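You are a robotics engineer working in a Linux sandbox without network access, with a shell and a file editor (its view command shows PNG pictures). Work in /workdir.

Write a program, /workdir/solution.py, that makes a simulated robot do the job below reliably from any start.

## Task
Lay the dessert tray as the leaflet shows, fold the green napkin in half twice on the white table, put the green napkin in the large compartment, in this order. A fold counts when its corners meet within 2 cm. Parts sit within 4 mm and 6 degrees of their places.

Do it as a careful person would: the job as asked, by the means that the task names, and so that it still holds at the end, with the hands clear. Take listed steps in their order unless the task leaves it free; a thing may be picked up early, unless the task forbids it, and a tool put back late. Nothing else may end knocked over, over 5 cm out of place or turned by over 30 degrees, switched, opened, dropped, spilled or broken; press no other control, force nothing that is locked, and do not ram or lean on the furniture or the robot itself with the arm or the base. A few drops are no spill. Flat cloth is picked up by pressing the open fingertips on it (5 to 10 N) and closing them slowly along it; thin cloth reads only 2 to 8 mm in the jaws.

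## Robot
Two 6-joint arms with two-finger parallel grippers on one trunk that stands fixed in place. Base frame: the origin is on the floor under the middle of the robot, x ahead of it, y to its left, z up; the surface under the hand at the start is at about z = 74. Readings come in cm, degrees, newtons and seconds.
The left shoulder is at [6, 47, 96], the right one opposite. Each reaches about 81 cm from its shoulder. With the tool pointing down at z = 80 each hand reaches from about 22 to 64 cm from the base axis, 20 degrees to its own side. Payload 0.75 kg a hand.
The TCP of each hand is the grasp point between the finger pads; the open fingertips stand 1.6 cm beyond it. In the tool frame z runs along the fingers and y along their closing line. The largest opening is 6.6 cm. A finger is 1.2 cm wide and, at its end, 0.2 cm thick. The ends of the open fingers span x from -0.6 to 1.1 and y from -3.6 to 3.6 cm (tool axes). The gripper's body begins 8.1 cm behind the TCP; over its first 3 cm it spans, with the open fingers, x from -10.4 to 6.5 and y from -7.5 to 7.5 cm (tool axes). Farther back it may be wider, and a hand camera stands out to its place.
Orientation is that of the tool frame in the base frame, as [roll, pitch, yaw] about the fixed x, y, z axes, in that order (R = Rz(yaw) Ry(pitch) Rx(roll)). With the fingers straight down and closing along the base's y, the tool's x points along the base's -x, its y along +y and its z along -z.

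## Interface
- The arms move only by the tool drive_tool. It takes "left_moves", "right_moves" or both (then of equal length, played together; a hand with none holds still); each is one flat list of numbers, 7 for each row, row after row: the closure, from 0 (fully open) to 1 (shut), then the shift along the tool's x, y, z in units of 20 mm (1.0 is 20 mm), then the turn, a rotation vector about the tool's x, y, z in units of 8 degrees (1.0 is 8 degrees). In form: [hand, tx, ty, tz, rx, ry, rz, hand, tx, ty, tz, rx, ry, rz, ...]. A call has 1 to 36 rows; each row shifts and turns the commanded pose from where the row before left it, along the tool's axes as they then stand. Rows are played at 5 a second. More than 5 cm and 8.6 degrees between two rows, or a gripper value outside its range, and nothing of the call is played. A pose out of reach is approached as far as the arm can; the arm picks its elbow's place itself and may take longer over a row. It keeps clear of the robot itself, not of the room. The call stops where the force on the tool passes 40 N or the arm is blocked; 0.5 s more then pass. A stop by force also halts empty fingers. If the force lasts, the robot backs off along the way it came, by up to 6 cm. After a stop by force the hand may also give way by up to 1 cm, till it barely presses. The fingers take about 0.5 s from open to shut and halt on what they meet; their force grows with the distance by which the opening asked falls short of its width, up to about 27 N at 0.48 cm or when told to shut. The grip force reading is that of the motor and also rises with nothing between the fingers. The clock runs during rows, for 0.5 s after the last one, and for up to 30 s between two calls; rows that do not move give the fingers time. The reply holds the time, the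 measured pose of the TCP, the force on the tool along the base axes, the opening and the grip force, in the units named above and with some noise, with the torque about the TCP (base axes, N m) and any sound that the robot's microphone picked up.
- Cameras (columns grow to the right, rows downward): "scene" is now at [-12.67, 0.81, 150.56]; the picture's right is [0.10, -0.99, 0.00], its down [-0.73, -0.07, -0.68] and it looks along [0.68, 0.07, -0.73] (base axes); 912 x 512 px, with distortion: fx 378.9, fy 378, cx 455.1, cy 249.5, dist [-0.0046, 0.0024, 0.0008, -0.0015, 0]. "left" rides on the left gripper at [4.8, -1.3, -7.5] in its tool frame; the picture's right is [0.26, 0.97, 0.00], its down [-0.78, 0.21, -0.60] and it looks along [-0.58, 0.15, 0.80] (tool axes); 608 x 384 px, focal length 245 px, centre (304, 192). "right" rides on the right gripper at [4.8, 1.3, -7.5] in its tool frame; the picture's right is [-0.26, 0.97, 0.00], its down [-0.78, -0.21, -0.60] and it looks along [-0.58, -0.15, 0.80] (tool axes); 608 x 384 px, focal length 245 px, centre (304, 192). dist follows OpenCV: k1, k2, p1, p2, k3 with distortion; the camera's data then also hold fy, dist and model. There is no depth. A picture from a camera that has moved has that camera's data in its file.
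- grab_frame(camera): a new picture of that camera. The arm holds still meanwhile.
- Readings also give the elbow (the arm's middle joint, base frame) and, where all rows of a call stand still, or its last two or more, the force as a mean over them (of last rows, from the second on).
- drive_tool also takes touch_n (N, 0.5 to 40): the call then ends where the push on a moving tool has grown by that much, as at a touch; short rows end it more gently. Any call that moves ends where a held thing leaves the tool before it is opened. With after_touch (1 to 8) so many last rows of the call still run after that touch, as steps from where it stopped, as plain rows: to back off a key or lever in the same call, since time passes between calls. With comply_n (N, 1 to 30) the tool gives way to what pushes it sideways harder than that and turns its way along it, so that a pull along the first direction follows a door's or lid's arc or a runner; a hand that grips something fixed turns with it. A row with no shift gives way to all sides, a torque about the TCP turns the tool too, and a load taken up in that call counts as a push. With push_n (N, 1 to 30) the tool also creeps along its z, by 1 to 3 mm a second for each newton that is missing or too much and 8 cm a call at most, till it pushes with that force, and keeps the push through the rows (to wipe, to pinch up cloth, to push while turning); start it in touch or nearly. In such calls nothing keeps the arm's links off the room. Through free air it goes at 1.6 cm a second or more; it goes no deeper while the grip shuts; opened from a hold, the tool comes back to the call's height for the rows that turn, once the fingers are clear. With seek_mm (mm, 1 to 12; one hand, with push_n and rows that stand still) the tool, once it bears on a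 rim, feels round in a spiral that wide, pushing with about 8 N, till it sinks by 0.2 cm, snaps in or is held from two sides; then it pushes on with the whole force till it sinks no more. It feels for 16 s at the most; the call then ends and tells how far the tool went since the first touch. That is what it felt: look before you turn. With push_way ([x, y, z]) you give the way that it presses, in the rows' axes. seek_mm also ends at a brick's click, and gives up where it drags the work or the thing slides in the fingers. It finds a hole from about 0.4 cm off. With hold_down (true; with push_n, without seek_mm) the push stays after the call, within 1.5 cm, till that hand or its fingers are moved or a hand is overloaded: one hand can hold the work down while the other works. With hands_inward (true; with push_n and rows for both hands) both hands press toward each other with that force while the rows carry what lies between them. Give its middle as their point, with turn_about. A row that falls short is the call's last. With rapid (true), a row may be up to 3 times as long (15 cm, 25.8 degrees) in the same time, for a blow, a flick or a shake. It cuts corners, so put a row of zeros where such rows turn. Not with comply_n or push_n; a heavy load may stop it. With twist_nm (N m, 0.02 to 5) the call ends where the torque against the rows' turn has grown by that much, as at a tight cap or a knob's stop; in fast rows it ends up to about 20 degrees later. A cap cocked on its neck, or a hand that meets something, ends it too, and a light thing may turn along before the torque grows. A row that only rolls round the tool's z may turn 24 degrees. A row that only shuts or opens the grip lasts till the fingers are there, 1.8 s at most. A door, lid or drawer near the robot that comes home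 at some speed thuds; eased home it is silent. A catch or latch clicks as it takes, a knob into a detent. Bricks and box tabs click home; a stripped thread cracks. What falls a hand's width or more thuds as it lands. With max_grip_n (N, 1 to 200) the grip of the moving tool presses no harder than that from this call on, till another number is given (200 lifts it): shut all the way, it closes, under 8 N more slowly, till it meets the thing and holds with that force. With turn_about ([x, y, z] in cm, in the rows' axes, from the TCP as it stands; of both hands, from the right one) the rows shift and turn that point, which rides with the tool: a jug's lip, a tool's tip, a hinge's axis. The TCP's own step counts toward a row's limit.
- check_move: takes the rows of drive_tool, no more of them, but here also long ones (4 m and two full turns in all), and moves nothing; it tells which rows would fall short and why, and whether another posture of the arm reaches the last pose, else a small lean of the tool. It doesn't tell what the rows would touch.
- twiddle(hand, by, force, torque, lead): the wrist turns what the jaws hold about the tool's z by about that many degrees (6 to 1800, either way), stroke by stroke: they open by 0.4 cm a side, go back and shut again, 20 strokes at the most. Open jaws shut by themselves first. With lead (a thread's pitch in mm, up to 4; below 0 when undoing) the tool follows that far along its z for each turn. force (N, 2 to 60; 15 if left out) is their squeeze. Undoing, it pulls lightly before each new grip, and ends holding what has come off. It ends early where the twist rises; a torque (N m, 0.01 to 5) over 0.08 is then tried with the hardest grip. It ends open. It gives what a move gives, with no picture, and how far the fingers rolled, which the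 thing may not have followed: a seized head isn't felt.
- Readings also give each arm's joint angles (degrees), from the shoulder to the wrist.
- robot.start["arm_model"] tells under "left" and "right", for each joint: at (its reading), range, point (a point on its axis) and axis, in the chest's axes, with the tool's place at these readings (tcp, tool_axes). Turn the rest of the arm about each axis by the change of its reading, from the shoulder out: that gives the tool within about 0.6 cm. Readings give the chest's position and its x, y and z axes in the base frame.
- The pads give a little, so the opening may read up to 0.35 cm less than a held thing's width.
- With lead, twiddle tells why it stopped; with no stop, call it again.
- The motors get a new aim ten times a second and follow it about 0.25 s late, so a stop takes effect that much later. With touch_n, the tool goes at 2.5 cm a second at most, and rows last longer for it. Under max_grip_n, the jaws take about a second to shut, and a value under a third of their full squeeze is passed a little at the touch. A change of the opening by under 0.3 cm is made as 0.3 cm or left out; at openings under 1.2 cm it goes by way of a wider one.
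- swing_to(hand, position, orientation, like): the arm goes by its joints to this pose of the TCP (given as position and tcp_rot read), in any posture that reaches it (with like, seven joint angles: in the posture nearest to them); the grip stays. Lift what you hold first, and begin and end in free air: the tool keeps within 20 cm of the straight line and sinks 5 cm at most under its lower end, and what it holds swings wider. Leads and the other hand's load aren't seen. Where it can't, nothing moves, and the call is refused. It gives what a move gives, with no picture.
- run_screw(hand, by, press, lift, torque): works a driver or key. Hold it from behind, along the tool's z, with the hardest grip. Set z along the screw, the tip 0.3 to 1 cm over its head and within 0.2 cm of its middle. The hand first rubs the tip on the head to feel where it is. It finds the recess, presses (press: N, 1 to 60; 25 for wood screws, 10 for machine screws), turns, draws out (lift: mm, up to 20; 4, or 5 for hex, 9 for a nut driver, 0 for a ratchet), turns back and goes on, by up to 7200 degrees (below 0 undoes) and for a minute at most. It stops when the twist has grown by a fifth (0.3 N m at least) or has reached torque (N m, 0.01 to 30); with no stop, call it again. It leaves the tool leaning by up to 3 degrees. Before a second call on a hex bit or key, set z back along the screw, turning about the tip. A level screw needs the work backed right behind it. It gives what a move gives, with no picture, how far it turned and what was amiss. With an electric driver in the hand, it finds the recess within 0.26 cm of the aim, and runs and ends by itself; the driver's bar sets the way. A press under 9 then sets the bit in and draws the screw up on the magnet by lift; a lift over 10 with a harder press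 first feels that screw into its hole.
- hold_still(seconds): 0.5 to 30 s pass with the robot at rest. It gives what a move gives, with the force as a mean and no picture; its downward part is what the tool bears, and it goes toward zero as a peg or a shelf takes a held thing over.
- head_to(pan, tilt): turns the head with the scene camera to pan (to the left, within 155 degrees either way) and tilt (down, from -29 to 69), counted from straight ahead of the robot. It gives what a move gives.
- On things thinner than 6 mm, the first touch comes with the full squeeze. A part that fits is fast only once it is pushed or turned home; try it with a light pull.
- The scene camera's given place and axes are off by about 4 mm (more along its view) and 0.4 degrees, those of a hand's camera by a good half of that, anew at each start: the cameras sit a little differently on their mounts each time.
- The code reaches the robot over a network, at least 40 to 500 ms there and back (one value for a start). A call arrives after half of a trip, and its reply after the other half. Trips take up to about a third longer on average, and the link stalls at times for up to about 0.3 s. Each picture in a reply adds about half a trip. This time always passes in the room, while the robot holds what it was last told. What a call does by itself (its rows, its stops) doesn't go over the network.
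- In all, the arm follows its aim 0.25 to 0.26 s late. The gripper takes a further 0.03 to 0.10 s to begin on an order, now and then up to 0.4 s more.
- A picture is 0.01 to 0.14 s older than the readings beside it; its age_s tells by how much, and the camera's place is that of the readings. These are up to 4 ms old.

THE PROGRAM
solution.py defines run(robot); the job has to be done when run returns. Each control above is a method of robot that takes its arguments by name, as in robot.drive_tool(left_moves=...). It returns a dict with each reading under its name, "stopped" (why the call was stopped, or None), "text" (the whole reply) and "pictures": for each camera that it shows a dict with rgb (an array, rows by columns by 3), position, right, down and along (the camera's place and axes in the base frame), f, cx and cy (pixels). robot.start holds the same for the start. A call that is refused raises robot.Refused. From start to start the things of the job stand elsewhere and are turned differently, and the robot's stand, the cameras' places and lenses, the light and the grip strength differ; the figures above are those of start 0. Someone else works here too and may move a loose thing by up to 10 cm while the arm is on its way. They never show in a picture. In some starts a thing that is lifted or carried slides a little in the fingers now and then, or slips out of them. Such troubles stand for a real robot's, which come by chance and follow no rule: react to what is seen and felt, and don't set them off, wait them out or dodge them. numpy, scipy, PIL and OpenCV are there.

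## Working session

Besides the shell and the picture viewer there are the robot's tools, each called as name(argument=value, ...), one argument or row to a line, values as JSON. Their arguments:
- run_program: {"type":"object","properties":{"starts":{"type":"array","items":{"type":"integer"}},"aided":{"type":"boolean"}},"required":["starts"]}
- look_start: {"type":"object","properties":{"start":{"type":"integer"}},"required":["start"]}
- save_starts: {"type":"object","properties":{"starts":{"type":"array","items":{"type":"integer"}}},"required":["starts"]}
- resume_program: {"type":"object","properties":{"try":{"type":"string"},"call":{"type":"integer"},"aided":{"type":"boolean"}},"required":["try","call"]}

Start 0 reads:
t: 0.0
left_position: [32.12, 14.93, 101.67]
left_tcp_rot: [179.5, -0.4, 180.0]
left_force: [-0.2, -0.4, 0.8]
left_torque: [0.05, -0.01, -0.03]
left_gripper_width: 6.6
left_grip_force: 0.2
left_joint angles: [50.8, 11.3, 0.0, 83.7, 0.1, 85.6, 50.8]
left_elbow: [13.41, 37.9, 124.3]
right_position: [38.72, -15.72, 97.94]
right_tcp_rot: [-179.5, -0.4, -179.9]
right_force: [-0.6, -1.0, 1.0]
right_torque: [-0.03, 0.01, -0.03]
right_gripper_width: 6.6
right_grip_force: 0.2
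right_joint angles: [43.7, 19.9, 0.0, 78.3, 0.0, 82.5, 43.6]
right_elbow: [17.39, -36.08, 122.2]
chest position: [0.0, -0.01, 95.99]
chest axes: [[1.0, 0.0, 0.0], [0.0, 1.0, 0.0], [0.0, 0.0, 1.0]]
head pan, tilt: [5.8, 46.8]
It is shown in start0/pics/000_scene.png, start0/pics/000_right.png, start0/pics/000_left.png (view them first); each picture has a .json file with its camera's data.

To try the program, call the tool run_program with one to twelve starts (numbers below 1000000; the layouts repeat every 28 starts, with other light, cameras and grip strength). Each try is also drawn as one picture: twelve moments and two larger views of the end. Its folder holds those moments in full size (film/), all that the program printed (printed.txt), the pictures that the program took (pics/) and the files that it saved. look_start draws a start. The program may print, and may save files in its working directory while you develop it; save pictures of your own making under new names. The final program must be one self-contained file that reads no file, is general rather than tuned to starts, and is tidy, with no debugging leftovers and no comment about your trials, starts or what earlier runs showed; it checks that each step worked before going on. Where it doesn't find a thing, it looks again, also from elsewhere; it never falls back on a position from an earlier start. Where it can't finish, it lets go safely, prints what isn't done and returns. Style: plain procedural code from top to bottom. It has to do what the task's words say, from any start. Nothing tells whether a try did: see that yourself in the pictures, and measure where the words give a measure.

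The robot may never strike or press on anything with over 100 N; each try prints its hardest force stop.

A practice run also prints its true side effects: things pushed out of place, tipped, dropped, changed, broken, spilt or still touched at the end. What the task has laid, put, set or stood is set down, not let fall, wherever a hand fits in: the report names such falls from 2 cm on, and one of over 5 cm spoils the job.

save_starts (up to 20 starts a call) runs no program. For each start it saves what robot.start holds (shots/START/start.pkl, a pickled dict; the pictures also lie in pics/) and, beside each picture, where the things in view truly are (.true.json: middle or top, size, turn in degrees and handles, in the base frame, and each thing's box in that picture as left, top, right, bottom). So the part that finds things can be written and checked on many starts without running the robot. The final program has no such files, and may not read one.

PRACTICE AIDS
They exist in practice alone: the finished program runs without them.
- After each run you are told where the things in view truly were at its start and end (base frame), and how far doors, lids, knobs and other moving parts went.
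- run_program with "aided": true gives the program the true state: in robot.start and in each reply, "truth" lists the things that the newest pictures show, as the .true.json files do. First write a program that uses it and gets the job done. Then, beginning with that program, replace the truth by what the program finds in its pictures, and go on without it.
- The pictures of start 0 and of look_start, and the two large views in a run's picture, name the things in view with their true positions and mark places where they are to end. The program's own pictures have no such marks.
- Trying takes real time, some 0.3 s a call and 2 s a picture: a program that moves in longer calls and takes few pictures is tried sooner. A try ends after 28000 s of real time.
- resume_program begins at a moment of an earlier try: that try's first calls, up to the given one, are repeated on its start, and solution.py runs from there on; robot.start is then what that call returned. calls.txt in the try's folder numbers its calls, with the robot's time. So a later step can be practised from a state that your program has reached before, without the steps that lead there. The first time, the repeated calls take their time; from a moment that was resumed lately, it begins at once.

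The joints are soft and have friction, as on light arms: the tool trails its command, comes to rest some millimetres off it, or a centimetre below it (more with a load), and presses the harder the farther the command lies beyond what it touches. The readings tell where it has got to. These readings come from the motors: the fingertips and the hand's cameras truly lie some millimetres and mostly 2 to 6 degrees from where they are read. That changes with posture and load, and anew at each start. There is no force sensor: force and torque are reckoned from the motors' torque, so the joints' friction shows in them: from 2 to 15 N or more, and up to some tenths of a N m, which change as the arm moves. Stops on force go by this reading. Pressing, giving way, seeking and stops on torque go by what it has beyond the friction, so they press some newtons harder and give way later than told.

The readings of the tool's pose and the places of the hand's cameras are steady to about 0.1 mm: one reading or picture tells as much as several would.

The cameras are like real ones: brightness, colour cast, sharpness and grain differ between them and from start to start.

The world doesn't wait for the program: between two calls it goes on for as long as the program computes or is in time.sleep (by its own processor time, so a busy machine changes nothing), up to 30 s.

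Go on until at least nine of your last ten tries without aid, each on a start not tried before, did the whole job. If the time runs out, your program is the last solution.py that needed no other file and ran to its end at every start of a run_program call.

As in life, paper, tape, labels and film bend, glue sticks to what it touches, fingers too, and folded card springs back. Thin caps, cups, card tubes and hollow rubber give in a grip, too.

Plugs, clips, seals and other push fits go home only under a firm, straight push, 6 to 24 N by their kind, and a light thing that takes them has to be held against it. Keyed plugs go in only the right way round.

```bash
cd /workdir; ls -laR . | head -50; cat start0/pics/*.json; nproc; free -g; python3 -c "import cv2, scipy, numpy; print(cv2.__version__, scipy.__version__, numpy.__version__)"; pip list 2>/dev/null
```

```text
.:
total 16
drwxr-xr-x  4 agent agent 4096 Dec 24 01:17 .
drwxr-xr-x 22 root  root  4096 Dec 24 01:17 ..
drwxr-xr-x  2 agent agent 4096 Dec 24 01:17 pics
drwxr-xr-x  3 agent agent 4096 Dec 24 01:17 start0

./pics:
total 8
drwxr-xr-x 2 agent agent 4096 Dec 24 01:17 .
drwxr-xr-x 4 agent agent 4096 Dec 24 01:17 ..

./start0:
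total 12
drwxr-xr-x 3 agent agent 4096 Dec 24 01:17 .
drwxr-xr-x 4 agent agent 4096 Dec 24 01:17 ..
drwxr-xr-x 2 agent agent 4096 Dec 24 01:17 pics

./start0/pics:
total 1156
drwxr-xr-x 2 agent agent   4096 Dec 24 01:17 .
drwxr-xr-x 3 agent agent   4096 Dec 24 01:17 ..
-rw-r--r-- 1 agent agent    193 Jan  1  1970 000_left.json
-rw-r--r-- 1 agent agent 360413 Jan  1  1970 000_left.png
-rw-r--r-- 1 agent agent    196 Jan  1  1970 000_right.json
-rw-r--r-- 1 agent agent 269111 Jan  1  1970 000_right.png
-rw-r--r-- 1 agent agent    274 Jan  1  1970 000_scene.json
-rw-r--r-- 1 agent agent 531365 Jan  1  1970 000_scene.png
{"position": [27.36, 13.68, 109.21], "right": [-0.2559, 0.9667, 0.01], "down": [0.7797, 0.2003, 0.5932], "along": [0.5714, 0.1596, -0.805], "f": 245.3, "cx": 304.0, "cy": 192.0, "age_s": 0.129}{"position": [34.0, -14.51, 105.49], "right": [0.2548, 0.967, -0.0097], "down": [0.7801, -0.1995, 0.593], "along": [0.5715, -0.1586, -0.8051], "f": 245.3, "cx": 304.0, "cy": 192.0, "age_s": 0.112}{"position": [-12.67, 0.81, 150.56], "right": [0.1009, -0.9949, 0.0], "down": [-0.7253, -0.0736, -0.6845], "along": [0.681, 0.0691, -0.7291], "f": 378.9, "cx": 455.1, "cy": 249.5, "fy": 378.0, "dist": [-0.0046, 0.0024, 0.0008, -0.0015, 0], "model": "radial", "age_s": 0.108}2
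               total        used        free      shared  buff/cache   available
Mem:               3           0           3           0           0           3
Swap:              0           0           0
4.12.0 1.16.1 2.3.5
```

View /workdir/start0/pics/000_scene.png

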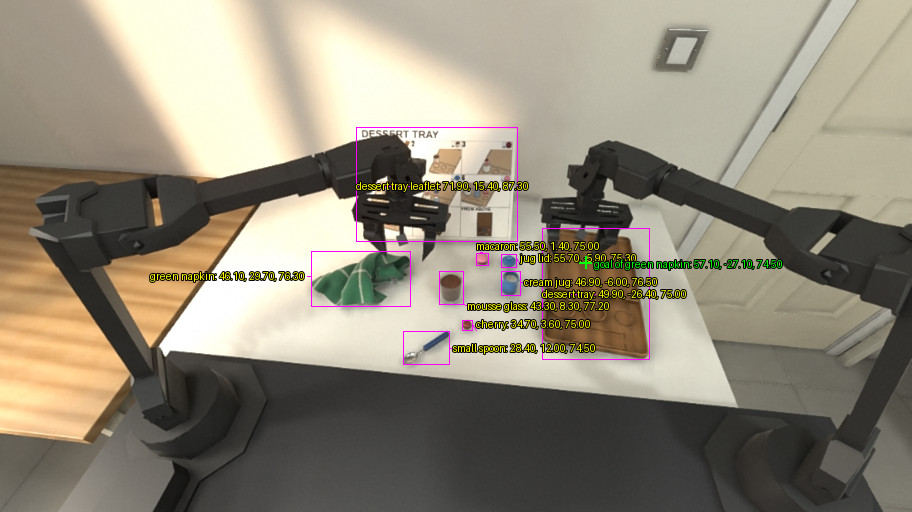

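View /workdir/start0/pics/000_right.png

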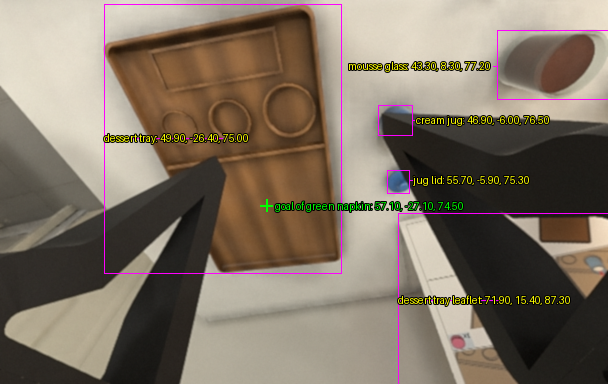

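View /workdir/start0/pics/000_left.png

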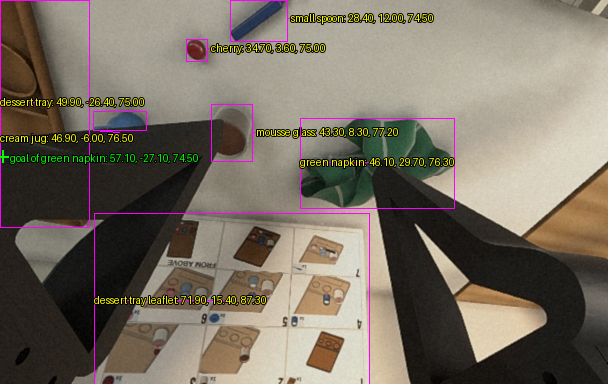

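save_starts(
  starts=[0,1,2,3,4,5,6,7,8,9,10,11,12,13,14,15,16,17,18,19],
)

```text
shots/0: start.pkl, pics/000_scene.true.json, pics/000_right.true.json, pics/000_left.true.json
shots/1: start.pkl, pics/000_scene.true.json, pics/000_right.true.json, pics/000_left.true.json
shots/2: start.pkl, pics/000_scene.true.json, pics/000_right.true.json, pics/000_left.true.json
shots/3: start.pkl, pics/000_scene.true.json, pics/000_right.true.json, pics/000_left.true.json
shots/4: start.pkl, pics/000_scene.true.json, pics/000_right.true.json, pics/000_left.true.json
shots/5: start.pkl, pics/000_scene.true.json, pics/000_right.true.json, pics/000_left.true.json
shots/6: start.pkl, pics/000_scene.true.json, pics/000_right.true.json, pics/000_left.true.json
shots/7: start.pkl, pics/000_scene.true.json, pics/000_right.true.json, pics/000_left.true.json
shots/8: start.pkl, pics/000_scene.true.json, pics/000_right.true.json, pics/000_left.true.json
shots/9: start.pkl, pics/000_scene.true.json, pics/000_right.true.json, pics/000_left.true.json
shots/10: start.pkl, pics/000_scene.true.json, pics/000_right.true.json, pics/000_left.true.json
shots/11: start.pkl, pics/000_scene.true.json, pics/000_right.true.json, pics/000_left.true.json
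shots/12: start.pkl, pics/000_scene.true.json, pics/000_right.true.json, pics/000_left.true.json
shots/13: start.pkl, pics/000_scene.true.json, pics/000_right.true.json, pics/000_left.true.json
shots/14: start.pkl, pics/000_scene.true.json, pics/000_right.true.json, pics/000_left.true.json
shots/15: start.pkl, pics/000_scene.true.json, pics/000_right.true.json, pics/000_left.true.json
shots/16: start.pkl, pics/000_scene.true.json, pics/000_right.true.json, pics/000_left.true.json
shots/17: start.pkl, pics/000_scene.true.json, pics/000_right.true.json, pics/000_left.true.json
shots/18: start.pkl, pics/000_scene.true.json, pics/000_right.true.json, pics/000_left.true.json
shots/19: start.pkl, pics/000_scene.true.json, pics/000_right.true.json, pics/000_left.true.json
```

save_starts(
  starts=[20,21,22,23,24,25,26,27],
)

```text
shots/20: start.pkl, pics/000_scene.true.json, pics/000_right.true.json, pics/000_left.true.json
shots/21: start.pkl, pics/000_scene.true.json, pics/000_right.true.json, pics/000_left.true.json
shots/22: start.pkl, pics/000_scene.true.json, pics/000_right.true.json, pics/000_left.true.json
shots/23: start.pkl, pics/000_scene.true.json, pics/000_right.true.json, pics/000_left.true.json
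shots/24: start.pkl, pics/000_scene.true.json, pics/000_right.true.json, pics/000_left.true.json
shots/25: start.pkl, pics/000_scene.true.json, pics/000_right.true.json, pics/000_left.true.json
shots/26: start.pkl, pics/000_scene.true.json, pics/000_right.true.json, pics/000_left.true.json
shots/27: start.pkl, pics/000_scene.true.json, pics/000_right.true.json, pics/000_left.true.json
```

```bash
cd /workdir; ls -R shots/0; cat shots/0/pics/000_scene.true.json; echo; python3 -c "
import pickle
d=pickle.load(open('shots/0/start.pkl','rb'))
for k,v in d.items():
    if k!='pictures': print(k,':',v)
for k,v in d['pictures'].items(): print(k,{a:(b if a!='rgb' else b.shape) for a,b in v.items()})
"
```

```text
shots/0:
pics
start.pkl

shots/0/pics:
000_left.json
000_left.png
000_left.true.json
000_right.json
000_right.png
000_right.true.json
000_scene.json
000_scene.png
000_scene.true.json
{"time_s": 0.0, "things": [{"name": "dessert tray", "centre": [49.9, -26.4, 75.0], "size": [22.6, 37.0, 2.0], "yaw": -95.0, "tilt": 0, "foot_top_z": [74.0, 76.0], "box": [542, 228, 649, 359]}, {"name": "mousse glass", "centre": [43.3, 8.3, 77.2], "size": [5.6, 5.6, 6.4], "yaw": 62.0, "tilt": 0, "foot_top_z": [74.0, 80.4], "box": [439, 271, 463, 304]}, {"name": "cherry", "centre": [34.7, 3.6, 75.0], "size": [2.3, 2.3, 2.0], "yaw": -52.0, "tilt": 0, "foot_top_z": [74.0, 76.0], "box": [462, 320, 472, 330]}, {"name": "cream jug", "centre": [46.9, -6.0, 76.5], "size": [4.2, 4.2, 5.0], "yaw": -125.0, "tilt": 0, "foot_top_z": [74.0, 79.0], "box": [501, 271, 520, 295]}, {"name": "jug lid", "centre": [55.7, -5.9, 75.3], "size": [3.8, 3.8, 2.7], "yaw": -72.0, "tilt": 0, "foot_top_z": [74.0, 76.7], "box": [501, 254, 516, 267]}, {"name": "macaron", "centre": [55.5, 1.4, 75.0], "size": [3.4, 3.4, 2.0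], "yaw": -144.0, "tilt": 0, "foot_top_z": [74.0, 75.9], "box": [476, 253, 488, 265]}, {"name": "small spoon", "centre": [28.4, 12.0, 74.5], "size": [12.1, 2.4, 1.1], "yaw": 133.0, "tilt": 0, "foot_top_z": [74.0, 75.1], "box": [403, 331, 449, 364]}, {"name": "green napkin", "centre": [46.1, 29.7, 76.3], "corners": [[37.6, 36.0, 74.1], [46.9, 21.0, 74.1], [52.0, 20.3, 77.1], [45.2, 42.9, 74.5]], "top_z": 80.8, "own_corners": [[51.5, 28.7, 74.1], [48.9, 20.3, 74.1], [41.5, 24.0, 74.1], [47.7, 41.0, 74.1]], "lies_open": 0.21, "box": [311, 251, 410, 306]}, {"name": "white table", "top": [52.5, 10.0, 74.0], "size": [122.0, 62.6], "yaw": -90.0}, {"name": "large compartment", "top": [57.1, -27.1, 74.5], "size": [21.2, 21.0], "yaw": -95.0}, {"name": "dessert tray leaflet", "centre": [71.9, 15.4, 87.3], "size": [42.0, 19.3, 26.5], "yaw": -86.0, "tilt": 0, "foot_top_z": [74.0, 100.5], "box": [356, 127, 517, 241]}]}
stopped : None
text : t: 0.0
left_position: [32.12, 14.93, 101.67]
left_tcp_rot: [179.5, -0.4, 180.0]
left_force: [-0.2, -0.4, 0.8]
left_torque: [0.05, -0.01, -0.03]
left_gripper_width: 6.6
left_grip_force: 0.2
left_joint angles: [50.8, 11.3, 0.0, 83.7, 0.1, 85.6, 50.8]
left_elbow: [13.41, 37.9, 124.3]
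right_position: [38.72, -15.72, 97.94]
right_tcp_rot: [-179.5, -0.4, -179.9]
right_force: [-0.6, -1.0, 1.0]
right_torque: [-0.03, 0.01, -0.03]
right_gripper_width: 6.6
right_grip_force: 0.2
right_joint angles: [43.7, 19.9, 0.0, 78.3, 0.0, 82.5, 43.6]
right_elbow: [17.39, -36.08, 122.2]
chest position: [0.0, -0.01, 95.99]
chest axes: [[1.0, 0.0, 0.0], [0.0, 1.0, 0.0], [0.0, 0.0, 1.0]]
head pan, tilt: [5.8, 46.8]
t : 0.0
left_position : [32.12, 14.93, 101.67]
left_tcp_rot : [179.5, -0.4, 180.0]
left_force : [-0.2, -0.4, 0.8]
left_torque : [0.05, -0.01, -0.03]
left_gripper_width : 6.6
left_grip_force : 0.2
left_joint angles : [50.8, 11.3, 0.0, 83.7, 0.1, 85.6, 50.8]
left_elbow : [13.41, 37.9, 124.3]
right_position : [38.72, -15.72, 97.94]
right_tcp_rot : [-179.5, -0.4, -179.9]
right_force : [-0.6, -1.0, 1.0]
right_torque : [-0.03, 0.01, -0.03]
right_gripper_width : 6.6
right_grip_force : 0.2
right_joint angles : [43.7, 19.9, 0.0, 78.3, 0.0, 82.5, 43.6]
right_elbow : [17.39, -36.08, 122.2]
chest position : [0.0, -0.01, 95.99]
chest axes : [[1.0, 0.0, 0.0], [0.0, 1.0, 0.0], [0.0, 0.0, 1.0]]
head pan, tilt : [5.8, 46.8]
arm_model : {'left': {'at': [50.82, 11.27, 0.0, 83.74, 0.07, 85.65, 50.75], 'range': [[-175.0, 175.0], [-104.0, 70.0], [0.0, 0.0], [2.0, 178.0], [-175.0, 175.0], [-105.0, 126.0], [-175.0, 175.0]], 'point': [[6.0, 47.0, -4.8], [6.0, 47.0, 0.0], [6.0, 47.0, 0.0], [13.4, 37.93, 28.26], [25.98, 22.48, 26.51], [32.28, 14.76, 25.64], [32.19, 14.85, 15.16]], 'axis': [[0.0, 0.0, -1.0], [0.7752, 0.6318, 0.0], [0.0, 0.0, 0.0], [0.7752, 0.6318, 0.0], [-0.6294, 0.7722, 0.0874], [0.7751, 0.6319, -0.0011], [0.0082, -0.0082, 0.9999]], 'slides': [False, False, False, False, False, False, False], 'tcp': [32.12, 14.92, 5.66], 'tool_axes': [[-1.0, 0.0002, 0.0074], [0.0003, 1.0, 0.0082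], [-0.0074, 0.0082, -0.9999]]}, 'right': {'at': [43.72, 19.89, 0.0, 78.3, -0.04, 82.52, 43.6], 'range': [[-175.0, 175.0], [-104.0, 70.0], [0.0, 0.0], [2.0, 178.0], [-175.0, 175.0], [-105.0, 126.0], [-175.0, 175.0]], 'point': [[6.0, -47.0, -4.81], [6.0, -47.0, 0.0], [6.0, -47.0, 0.0], [17.42, -36.07, 26.18], [31.73, -22.39, 23.33], [38.88, -15.55, 21.91], [38.8, -15.65, 11.44]], 'axis': [[0.0, 0.0, 1.0], [-0.6912, 0.7227, 0.0], [0.0, 0.0, 0.0], [-0.6912, 0.7227, 0.0], [0.7153, 0.6841, -0.1425], [-0.6912, 0.7226, -0.0007], [-0.0084, -0.0091, -0.9999]], 'slides': [False, False, False, False, False, False, False], 'tcp': [38.72, -15.73, 1.94], 'tool_axes': [[-1.0, -0.0014, 0.0076], [-0.0014, 1.0, -0.0091], [-0.0076, -0.0091, -0.9999]]}}
scene {'position': array([-12.67,   0.81, 150.56]), 'right': array([ 0.1009, -0.9949,  0.    ]), 'down': array([-0.7253, -0.0736, -0.6845]), 'along': array([ 0.681 ,  0.0691, -0.7291]), 'f': 378.9, 'cx': 455.1, 'cy': 249.5, 'fy': 378.0, 'dist': array([-0.0046,  0.0024,  0.0008, -0.0015,  0.    ]), 'model': 'radial', 'age_s': 0.108, 'rgb': (512, 912, 3)}
right {'position': array([ 34.  , -14.51, 105.49]), 'right': array([ 0.2548,  0.967 , -0.0097]), 'down': array([ 0.7801, -0.1995,  0.593 ]), 'along': array([ 0.5715, -0.1586, -0.8051]), 'f': 245.3, 'cx': 304.0, 'cy': 192.0, 'age_s': 0.112, 'rgb': (384, 608, 3)}
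left {'position': array([ 27.36,  13.68, 109.21]), 'right': array([-0.2559,  0.9667,  0.01  ]), 'down': array([0.7797, 0.2003, 0.5932]), 'along': array([ 0.5714,  0.1596, -0.805 ]), 'f': 245.3, 'cx': 304.0, 'cy': 192.0, 'age_s': 0.129, 'rgb': (384, 608, 3)}
```

```bash
cd /workdir; mkdir -p dev; cat > dev/mont.py <<'E'
import cv2,numpy as np,sys
def mont(ims,cols,out):
    h=max(i.shape[0] for i in ims);w=max(i.shape[1] for i in ims)
    rows=(len(ims)+cols-1)//cols
    M=np.zeros((rows*h,cols*w,3),np.uint8)
    for k,i in enumerate(ims):
        M[k//cols*h:k//cols*h+i.shape[0],k%cols*w:k%cols*w+i.shape[1]]=i
    cv2.imwrite(out,M)
E
cd dev; python3 -c "
from mont import *
for a in range(0,28,7):
  ims=[]
  for s in range(a,a+7):
    i=cv2.imread(f'../shots/{s}/pics/000_scene.png')[80:430,130:790].copy()
    cv2.putText(i,str(s),(5,25),0,0.8,(0,0,255),2);ims.append(i)
  mont(ims,3,f'm{a//7}.png')
"
```

```text
(no output)
```

View /workdir/dev/m0.png

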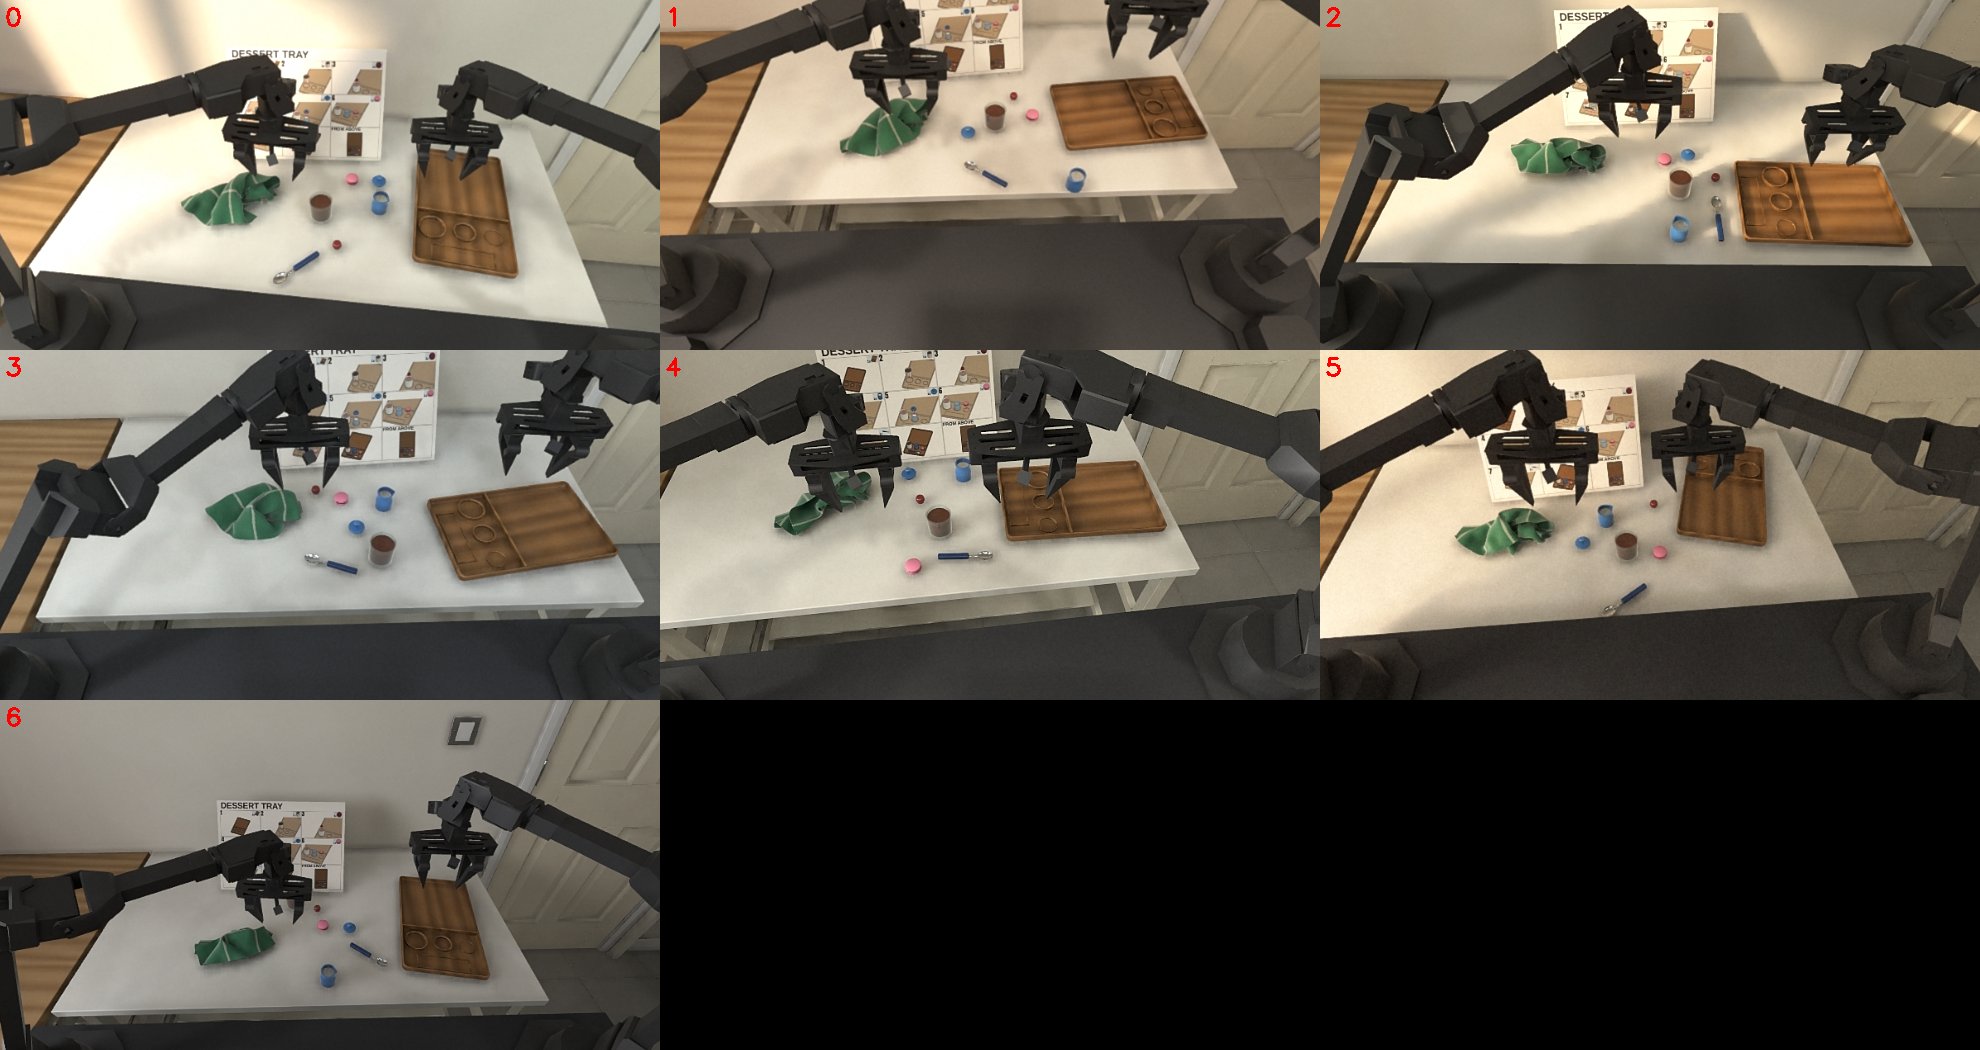

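View /workdir/dev/m1.png

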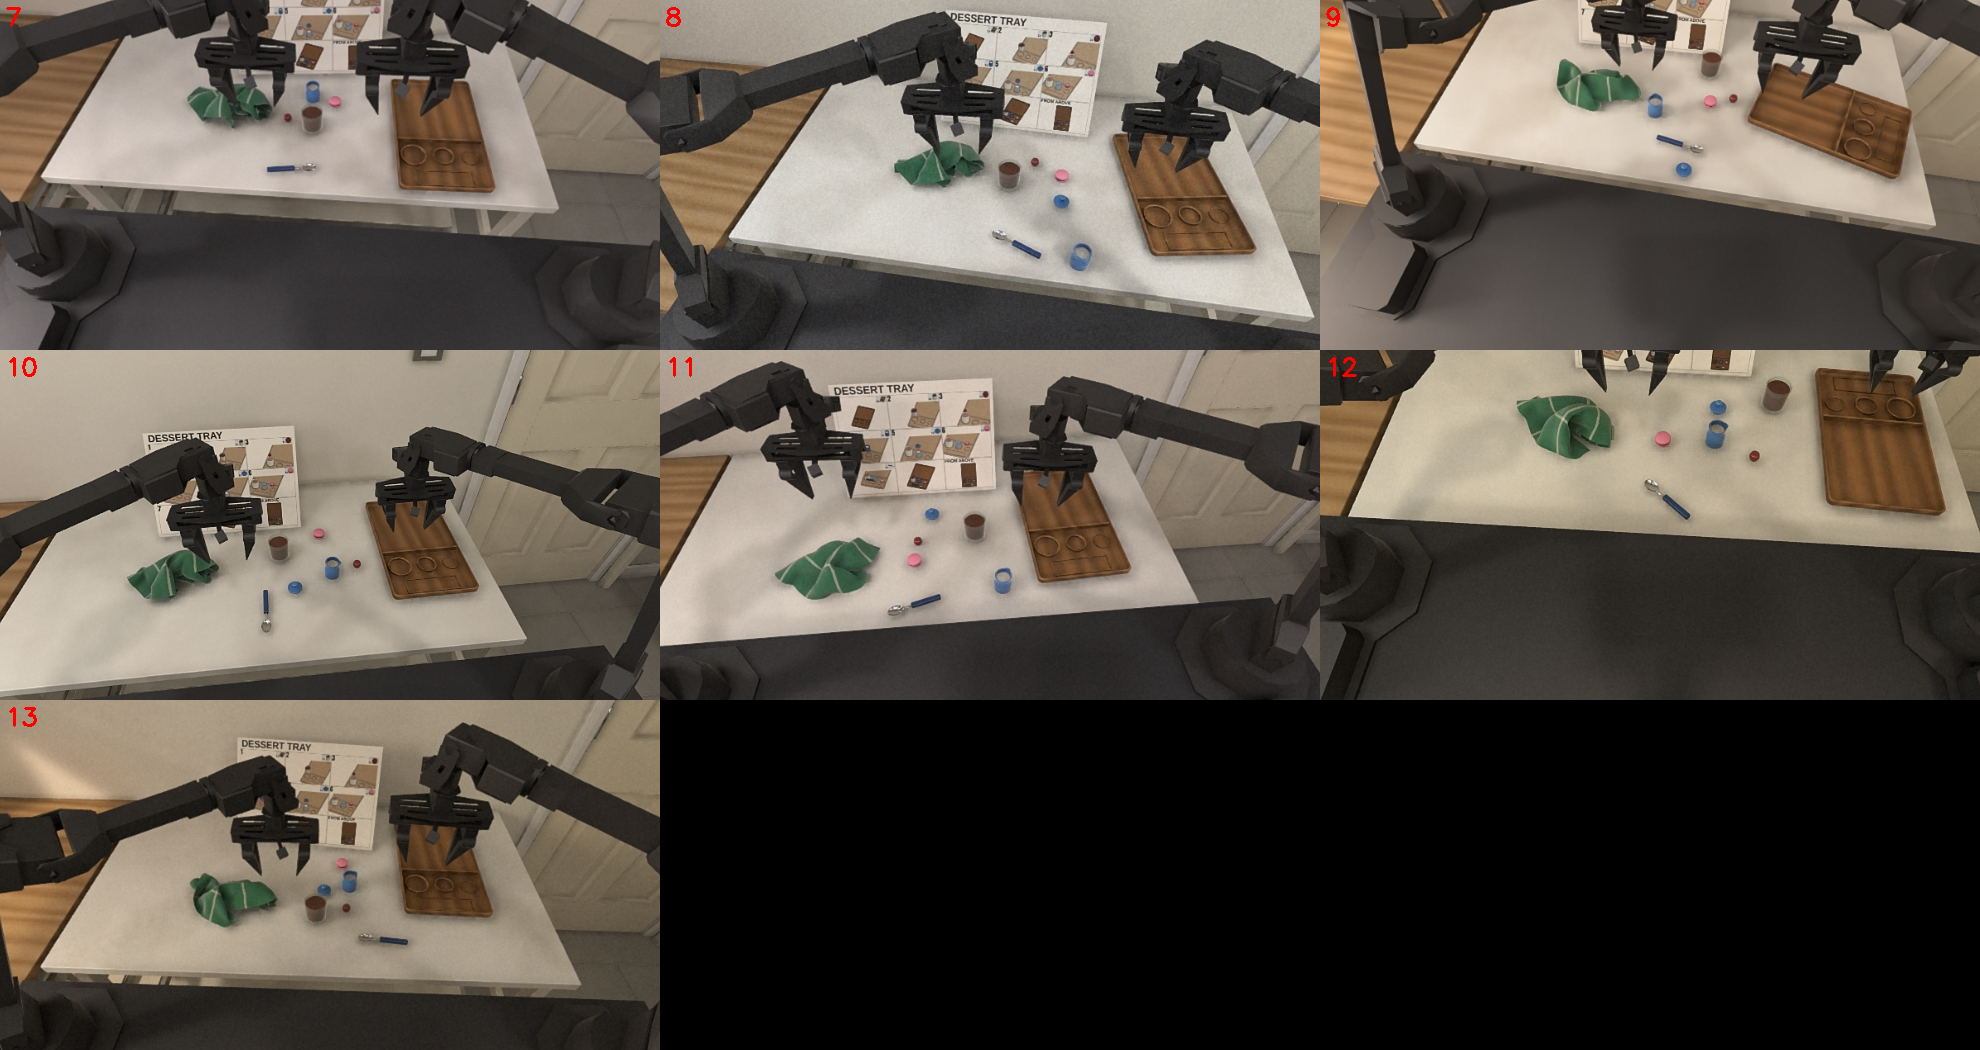

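View /workdir/dev/m2.png

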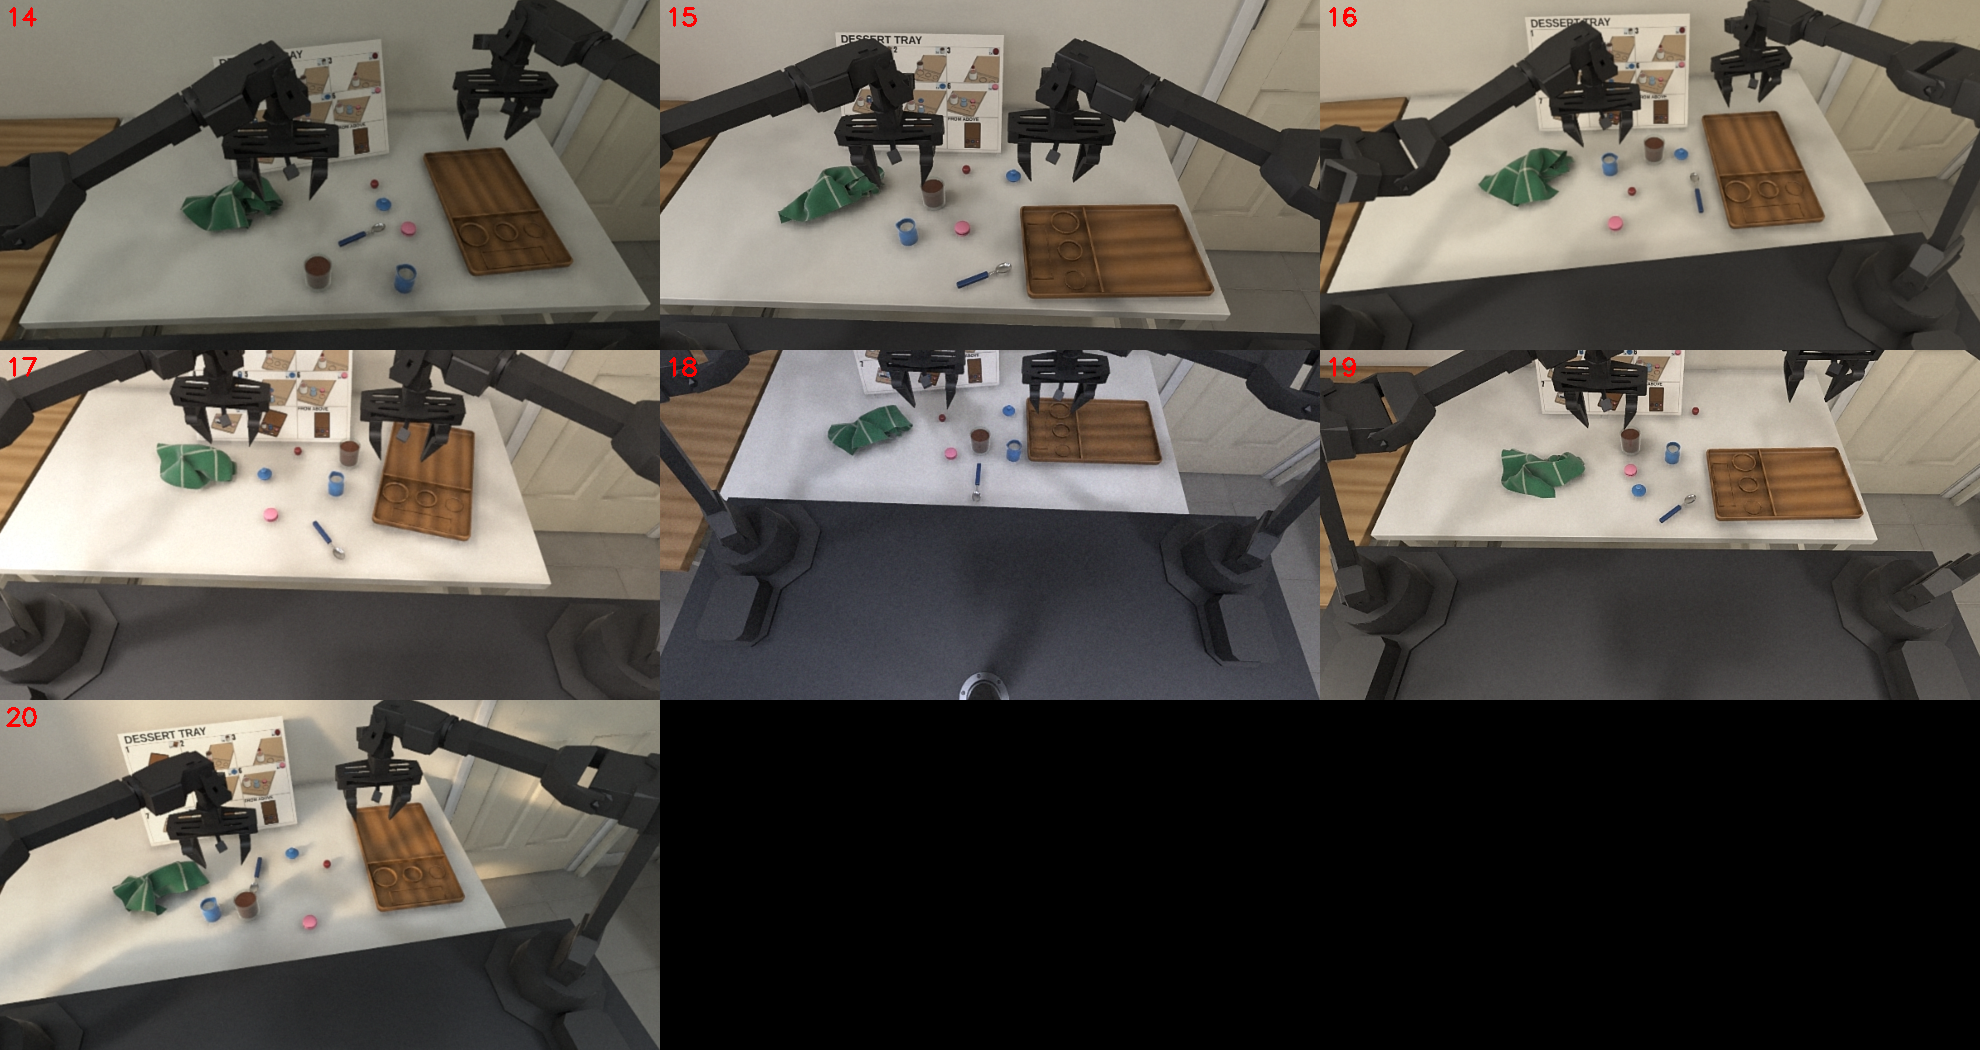

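View /workdir/dev/m3.png

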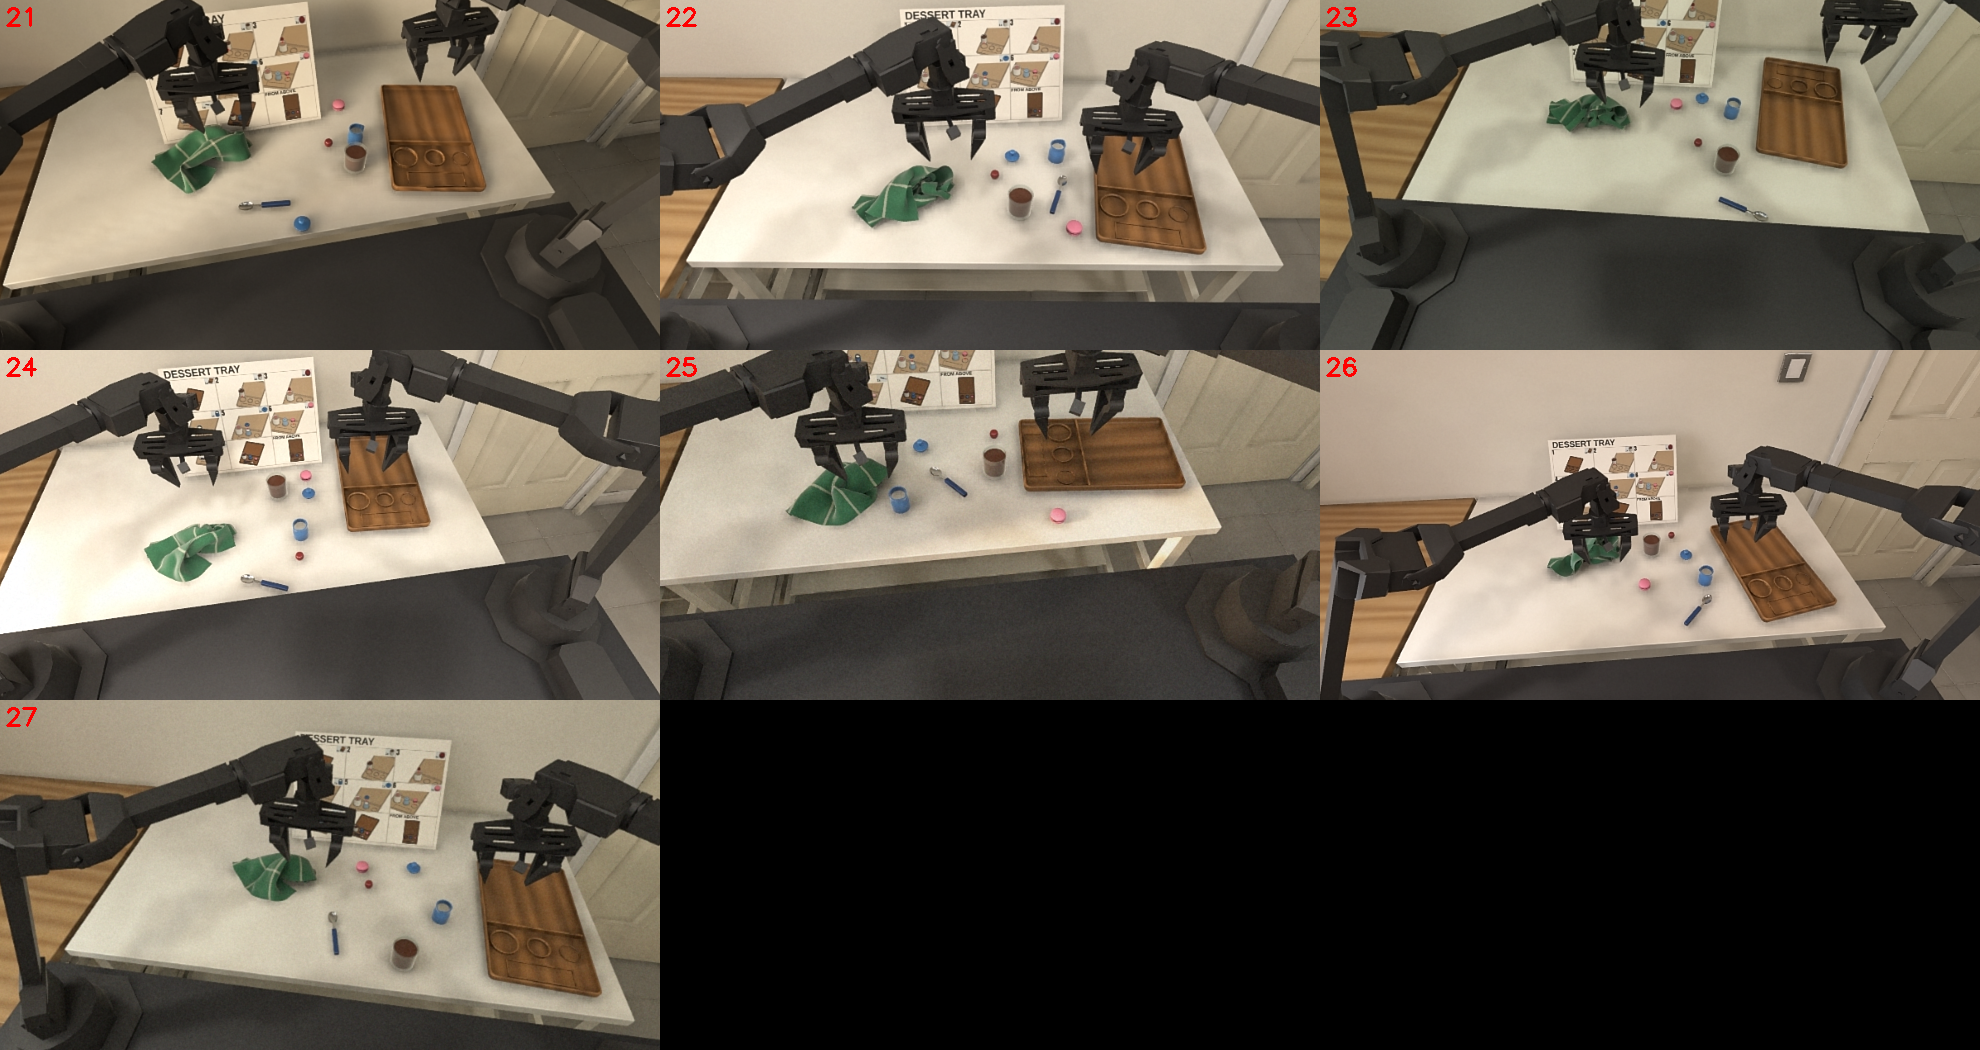

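```bash
cd /workdir; python3 -c "
import json,pickle
for s in range(28):
    T={}
    for c in ['left','right','scene']:
        for t in json.load(open(f'shots/{s}/pics/000_{c}.true.json'))['things']: T[t['name']]=t
    o=[]
    for n,t in sorted(T.items()):
        c=t.get('centre',t.get('top'))
        o.append(f\"{n.split()[-1][:5]} {c[0]:.0f},{c[1]:.0f}\"+(f\"/{t.get('yaw',0):.0f}\" if n.split()[-1] in('tray','spoon','leaflet','table') else ''))
    print(s,' '.join(o), T['green napkin']['lies_open'],T['white table']['top'][2])
S={}
for s in range(28):
    for t in json.load(open(f'shots/{s}/pics/000_scene.true.json'))['things']: S.setdefault(t['name'],set()).add(tuple(t.get('size',())))
print(S)
"
```

```text
0 cherr 35,4 jug 47,-6 tray 50,-26/-95 leafl 72,15/-86 napki 46,30 lid 56,-6 compa 57,-27 macar 56,1 glass 43,8 spoon 28,12/133 table 52,10/-90 0.21 74.0
1 cherr 61,-11 jug 32,-23 tray 54,-40/4 napki 51,22 lid 48,2 compa 54,-33 macar 54,-15 glass 51,-5 spoon 36,-2/55 table 62,0/-90 0.22 74.0
2 cherr 45,-18 jug 29,-8 tray 38,-41/178 leafl 74,2/-87 napki 51,21 lid 52,-11 compa 38,-48 macar 51,-5 glass 41,-8 spoon 34,-17/0 table 52,0/-90 0.22 74.0
3 cherr 58,0 jug 52,-16 tray 44,-46/-172 napki 51,13 lid 46,-9 compa 46,-53 macar 54,-6 glass 37,-14 spoon 36,-2/69 table 58,-5/-90 0.21 74.0
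4 cherr 56,8 jug 64,-3 tray 52,-30/178 napki 58,30 lid 66,11 compa 52,-37 macar 37,10 glass 47,3 spoon 39,-2/-95 table 62,10/-90 0.18 74.0
5 cherr 53,-8 jug 49,5 tray 58,-28/75 napki 46,28 lid 42,11 compa 51,-26 macar 37,-8 glass 38,0 spoon 26,1/124 table 52,10/-90 0.2 74.0
6 cherr 57,2 jug 32,-1 tray 51,-36/-100 leafl 75,13/-93 napki 43,24 lid 49,-8 compa 58,-37 macar 50,-0 glass 59,9 spoon 39,-13/-128 table 58,5/-90 0.19 74.0
7 cherr 53,14 jug 61,8 tray 51,-26/-88 napki 56,29 lid 64,-8 compa 58,-25 macar 60,2 glass 51,8 spoon 37,11/-82 table 62,10/-90 0.22 74.0
8 cherr 57,-0 jug 30,-12 tray 54,-35/-80 napki 53,23 lid 46,-7 compa 61,-34 macar 54,-7 glass 50,6 spoon 33,2/67 table 58,5/-90 0.19 74.0
9 cherr 53,-11 jug 45,9 tray 51,-35/-18 leafl 78,15/-87 napki 50,25 lid 29,-0 compa 54,-28 macar 51,-5 glass 62,-3 spoon 36,2/-101 table 58,5/-90 0.21 74.0
10 cherr 51,-16 jug 49,-9 tray 57,-34/-89 napki 52,31 lid 45,1 compa 64,-34 macar 63,-7 glass 56,5 spoon 39,8/-178 table 58,10/-90 0.2 74.0
11 cherr 44,12 jug 30,-8 tray 49,-27/-87 leafl 71,12/-90 napki 39,31 lid 53,9 compa 56,-26 macar 38,13 glass 46,-2 spoon 27,12/105 table 52,10/-90 0.21 74.0
12 cherr 41,-19 jug 45,-10 tray 49,-45/87 leafl 75,2/-90 napki 47,20 lid 55,-11 compa 41,-44 macar 45,1 glass 56,-24 spoon 30,-1/48 table 52,0/-90 0.22 74.0
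13 cherr 44,-4 jug 52,-5 tray 61,-31/-91 napki 46,26 lid 50,2 compa 69,-31 macar 60,-3 glass 42,4 spoon 35,-13/85 table 58,5/-90 0.2 74.0
14 cherr 59,-15 jug 31,-18 tray 51,-42/-86 napki 53,18 lid 52,-17 compa 59,-42 macar 44,-21 glass 32,-1 spoon 44,-11/-65 table 58,-5/-90 0.21 74.0Traceback (most recent call last):
  File "<string>", line 11, in <module>
    print(s,' '.join(o), T['green napkin']['lies_open'],T['white table']['top'][2])
                                                        ~^^^^^^^^^^^^^^^
KeyError: 'white table'
```

```bash
cd /workdir; cat > solution.py <<'E'
import numpy as np, os, time, sys
from scipy.spatial.transform import Rotation as Rot
def pose(r,h):
    return np.array(r[h+'_position']), Rot.from_euler('xyz',r[h+'_tcp_rot'],degrees=True).as_matrix()
def rows(p0,R0,p1,R1,g,step=3.0,turn=8.0):
    rv=Rot.from_matrix(R0.T@R1).as_rotvec()
    n=int(max(1,np.ceil(np.linalg.norm(p1-p0)/step),np.ceil(np.degrees(np.linalg.norm(rv))/turn)))
    out=[];R=R0
    for i in range(n):
        out+=[g,*(R.T@(p1-p0)/n/2),*(np.degrees(rv)/n/8)]
        R=R@Rot.from_rotvec(rv/n).as_matrix()
    return [float(x) for x in out]
D=np.diag([-1.,1,-1])
def run(robot):
    print(os.getcwd(), os.path.exists('/workdir/dev/mont.py'), [a for a in dir(robot) if not a.startswith('_')])
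    r=robot.start
    print(r.get('truth'))
    def go(h,p,R,g=0):
        nonlocal r
        p0,R0=pose(r,h)
        t=time.time()
        r=robot.drive_tool(**{h+'_moves':rows(p0,R0,np.array(p,float),R,g)})
        p1,R1=pose(r,h)
        print(h,p,'err',np.round(p1-p,2),np.round(Rot.from_matrix(R1@R.T).as_rotvec(degrees=True),1),r['stopped'],r['t'],list(r['pictures']),round(time.time()-t,2))
    go('left',[35,50,100],D)
    print(r['text'])
    go('right',[35,-55,100],D)
    r=robot.head_to(pan=5,tilt=48)
    print(r['text'],list(r['pictures']))
    t=time.time();g=robot.grab_frame(camera='scene');print(g['text'],list(g),time.time()-t)
    for i in range(3):
        r=robot.drive_tool(left_moves=[0]*7);print(r['left_position'],r['left_tcp_rot'],r['left_force'])
    Ry=lambda a:Rot.from_euler('y',a,degrees=True).as_matrix()
    for y in (27,14,2):
        go('left',[52,y,95],Ry(-25)@D); robot.grab_frame(camera='left')
    for z,x in((93,64),(86,61),(79,58)):
      for y in (1,14,27):
        go('left',[x,y,z],Ry(-25)@D); robot.grab_frame(camera='left')
    go('left',[35,50,100],D)
    for p in ([36,-26,90],[34,-26,82],[44,-6,84],[52,-5,82],[40,8,86],[28,10,82]):
        go('right',p,D); robot.grab_frame(camera='right')
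    go('right',[35,-20,100],D,1); robot.grab_frame(camera='right')
E
```

```text
(no output)
```

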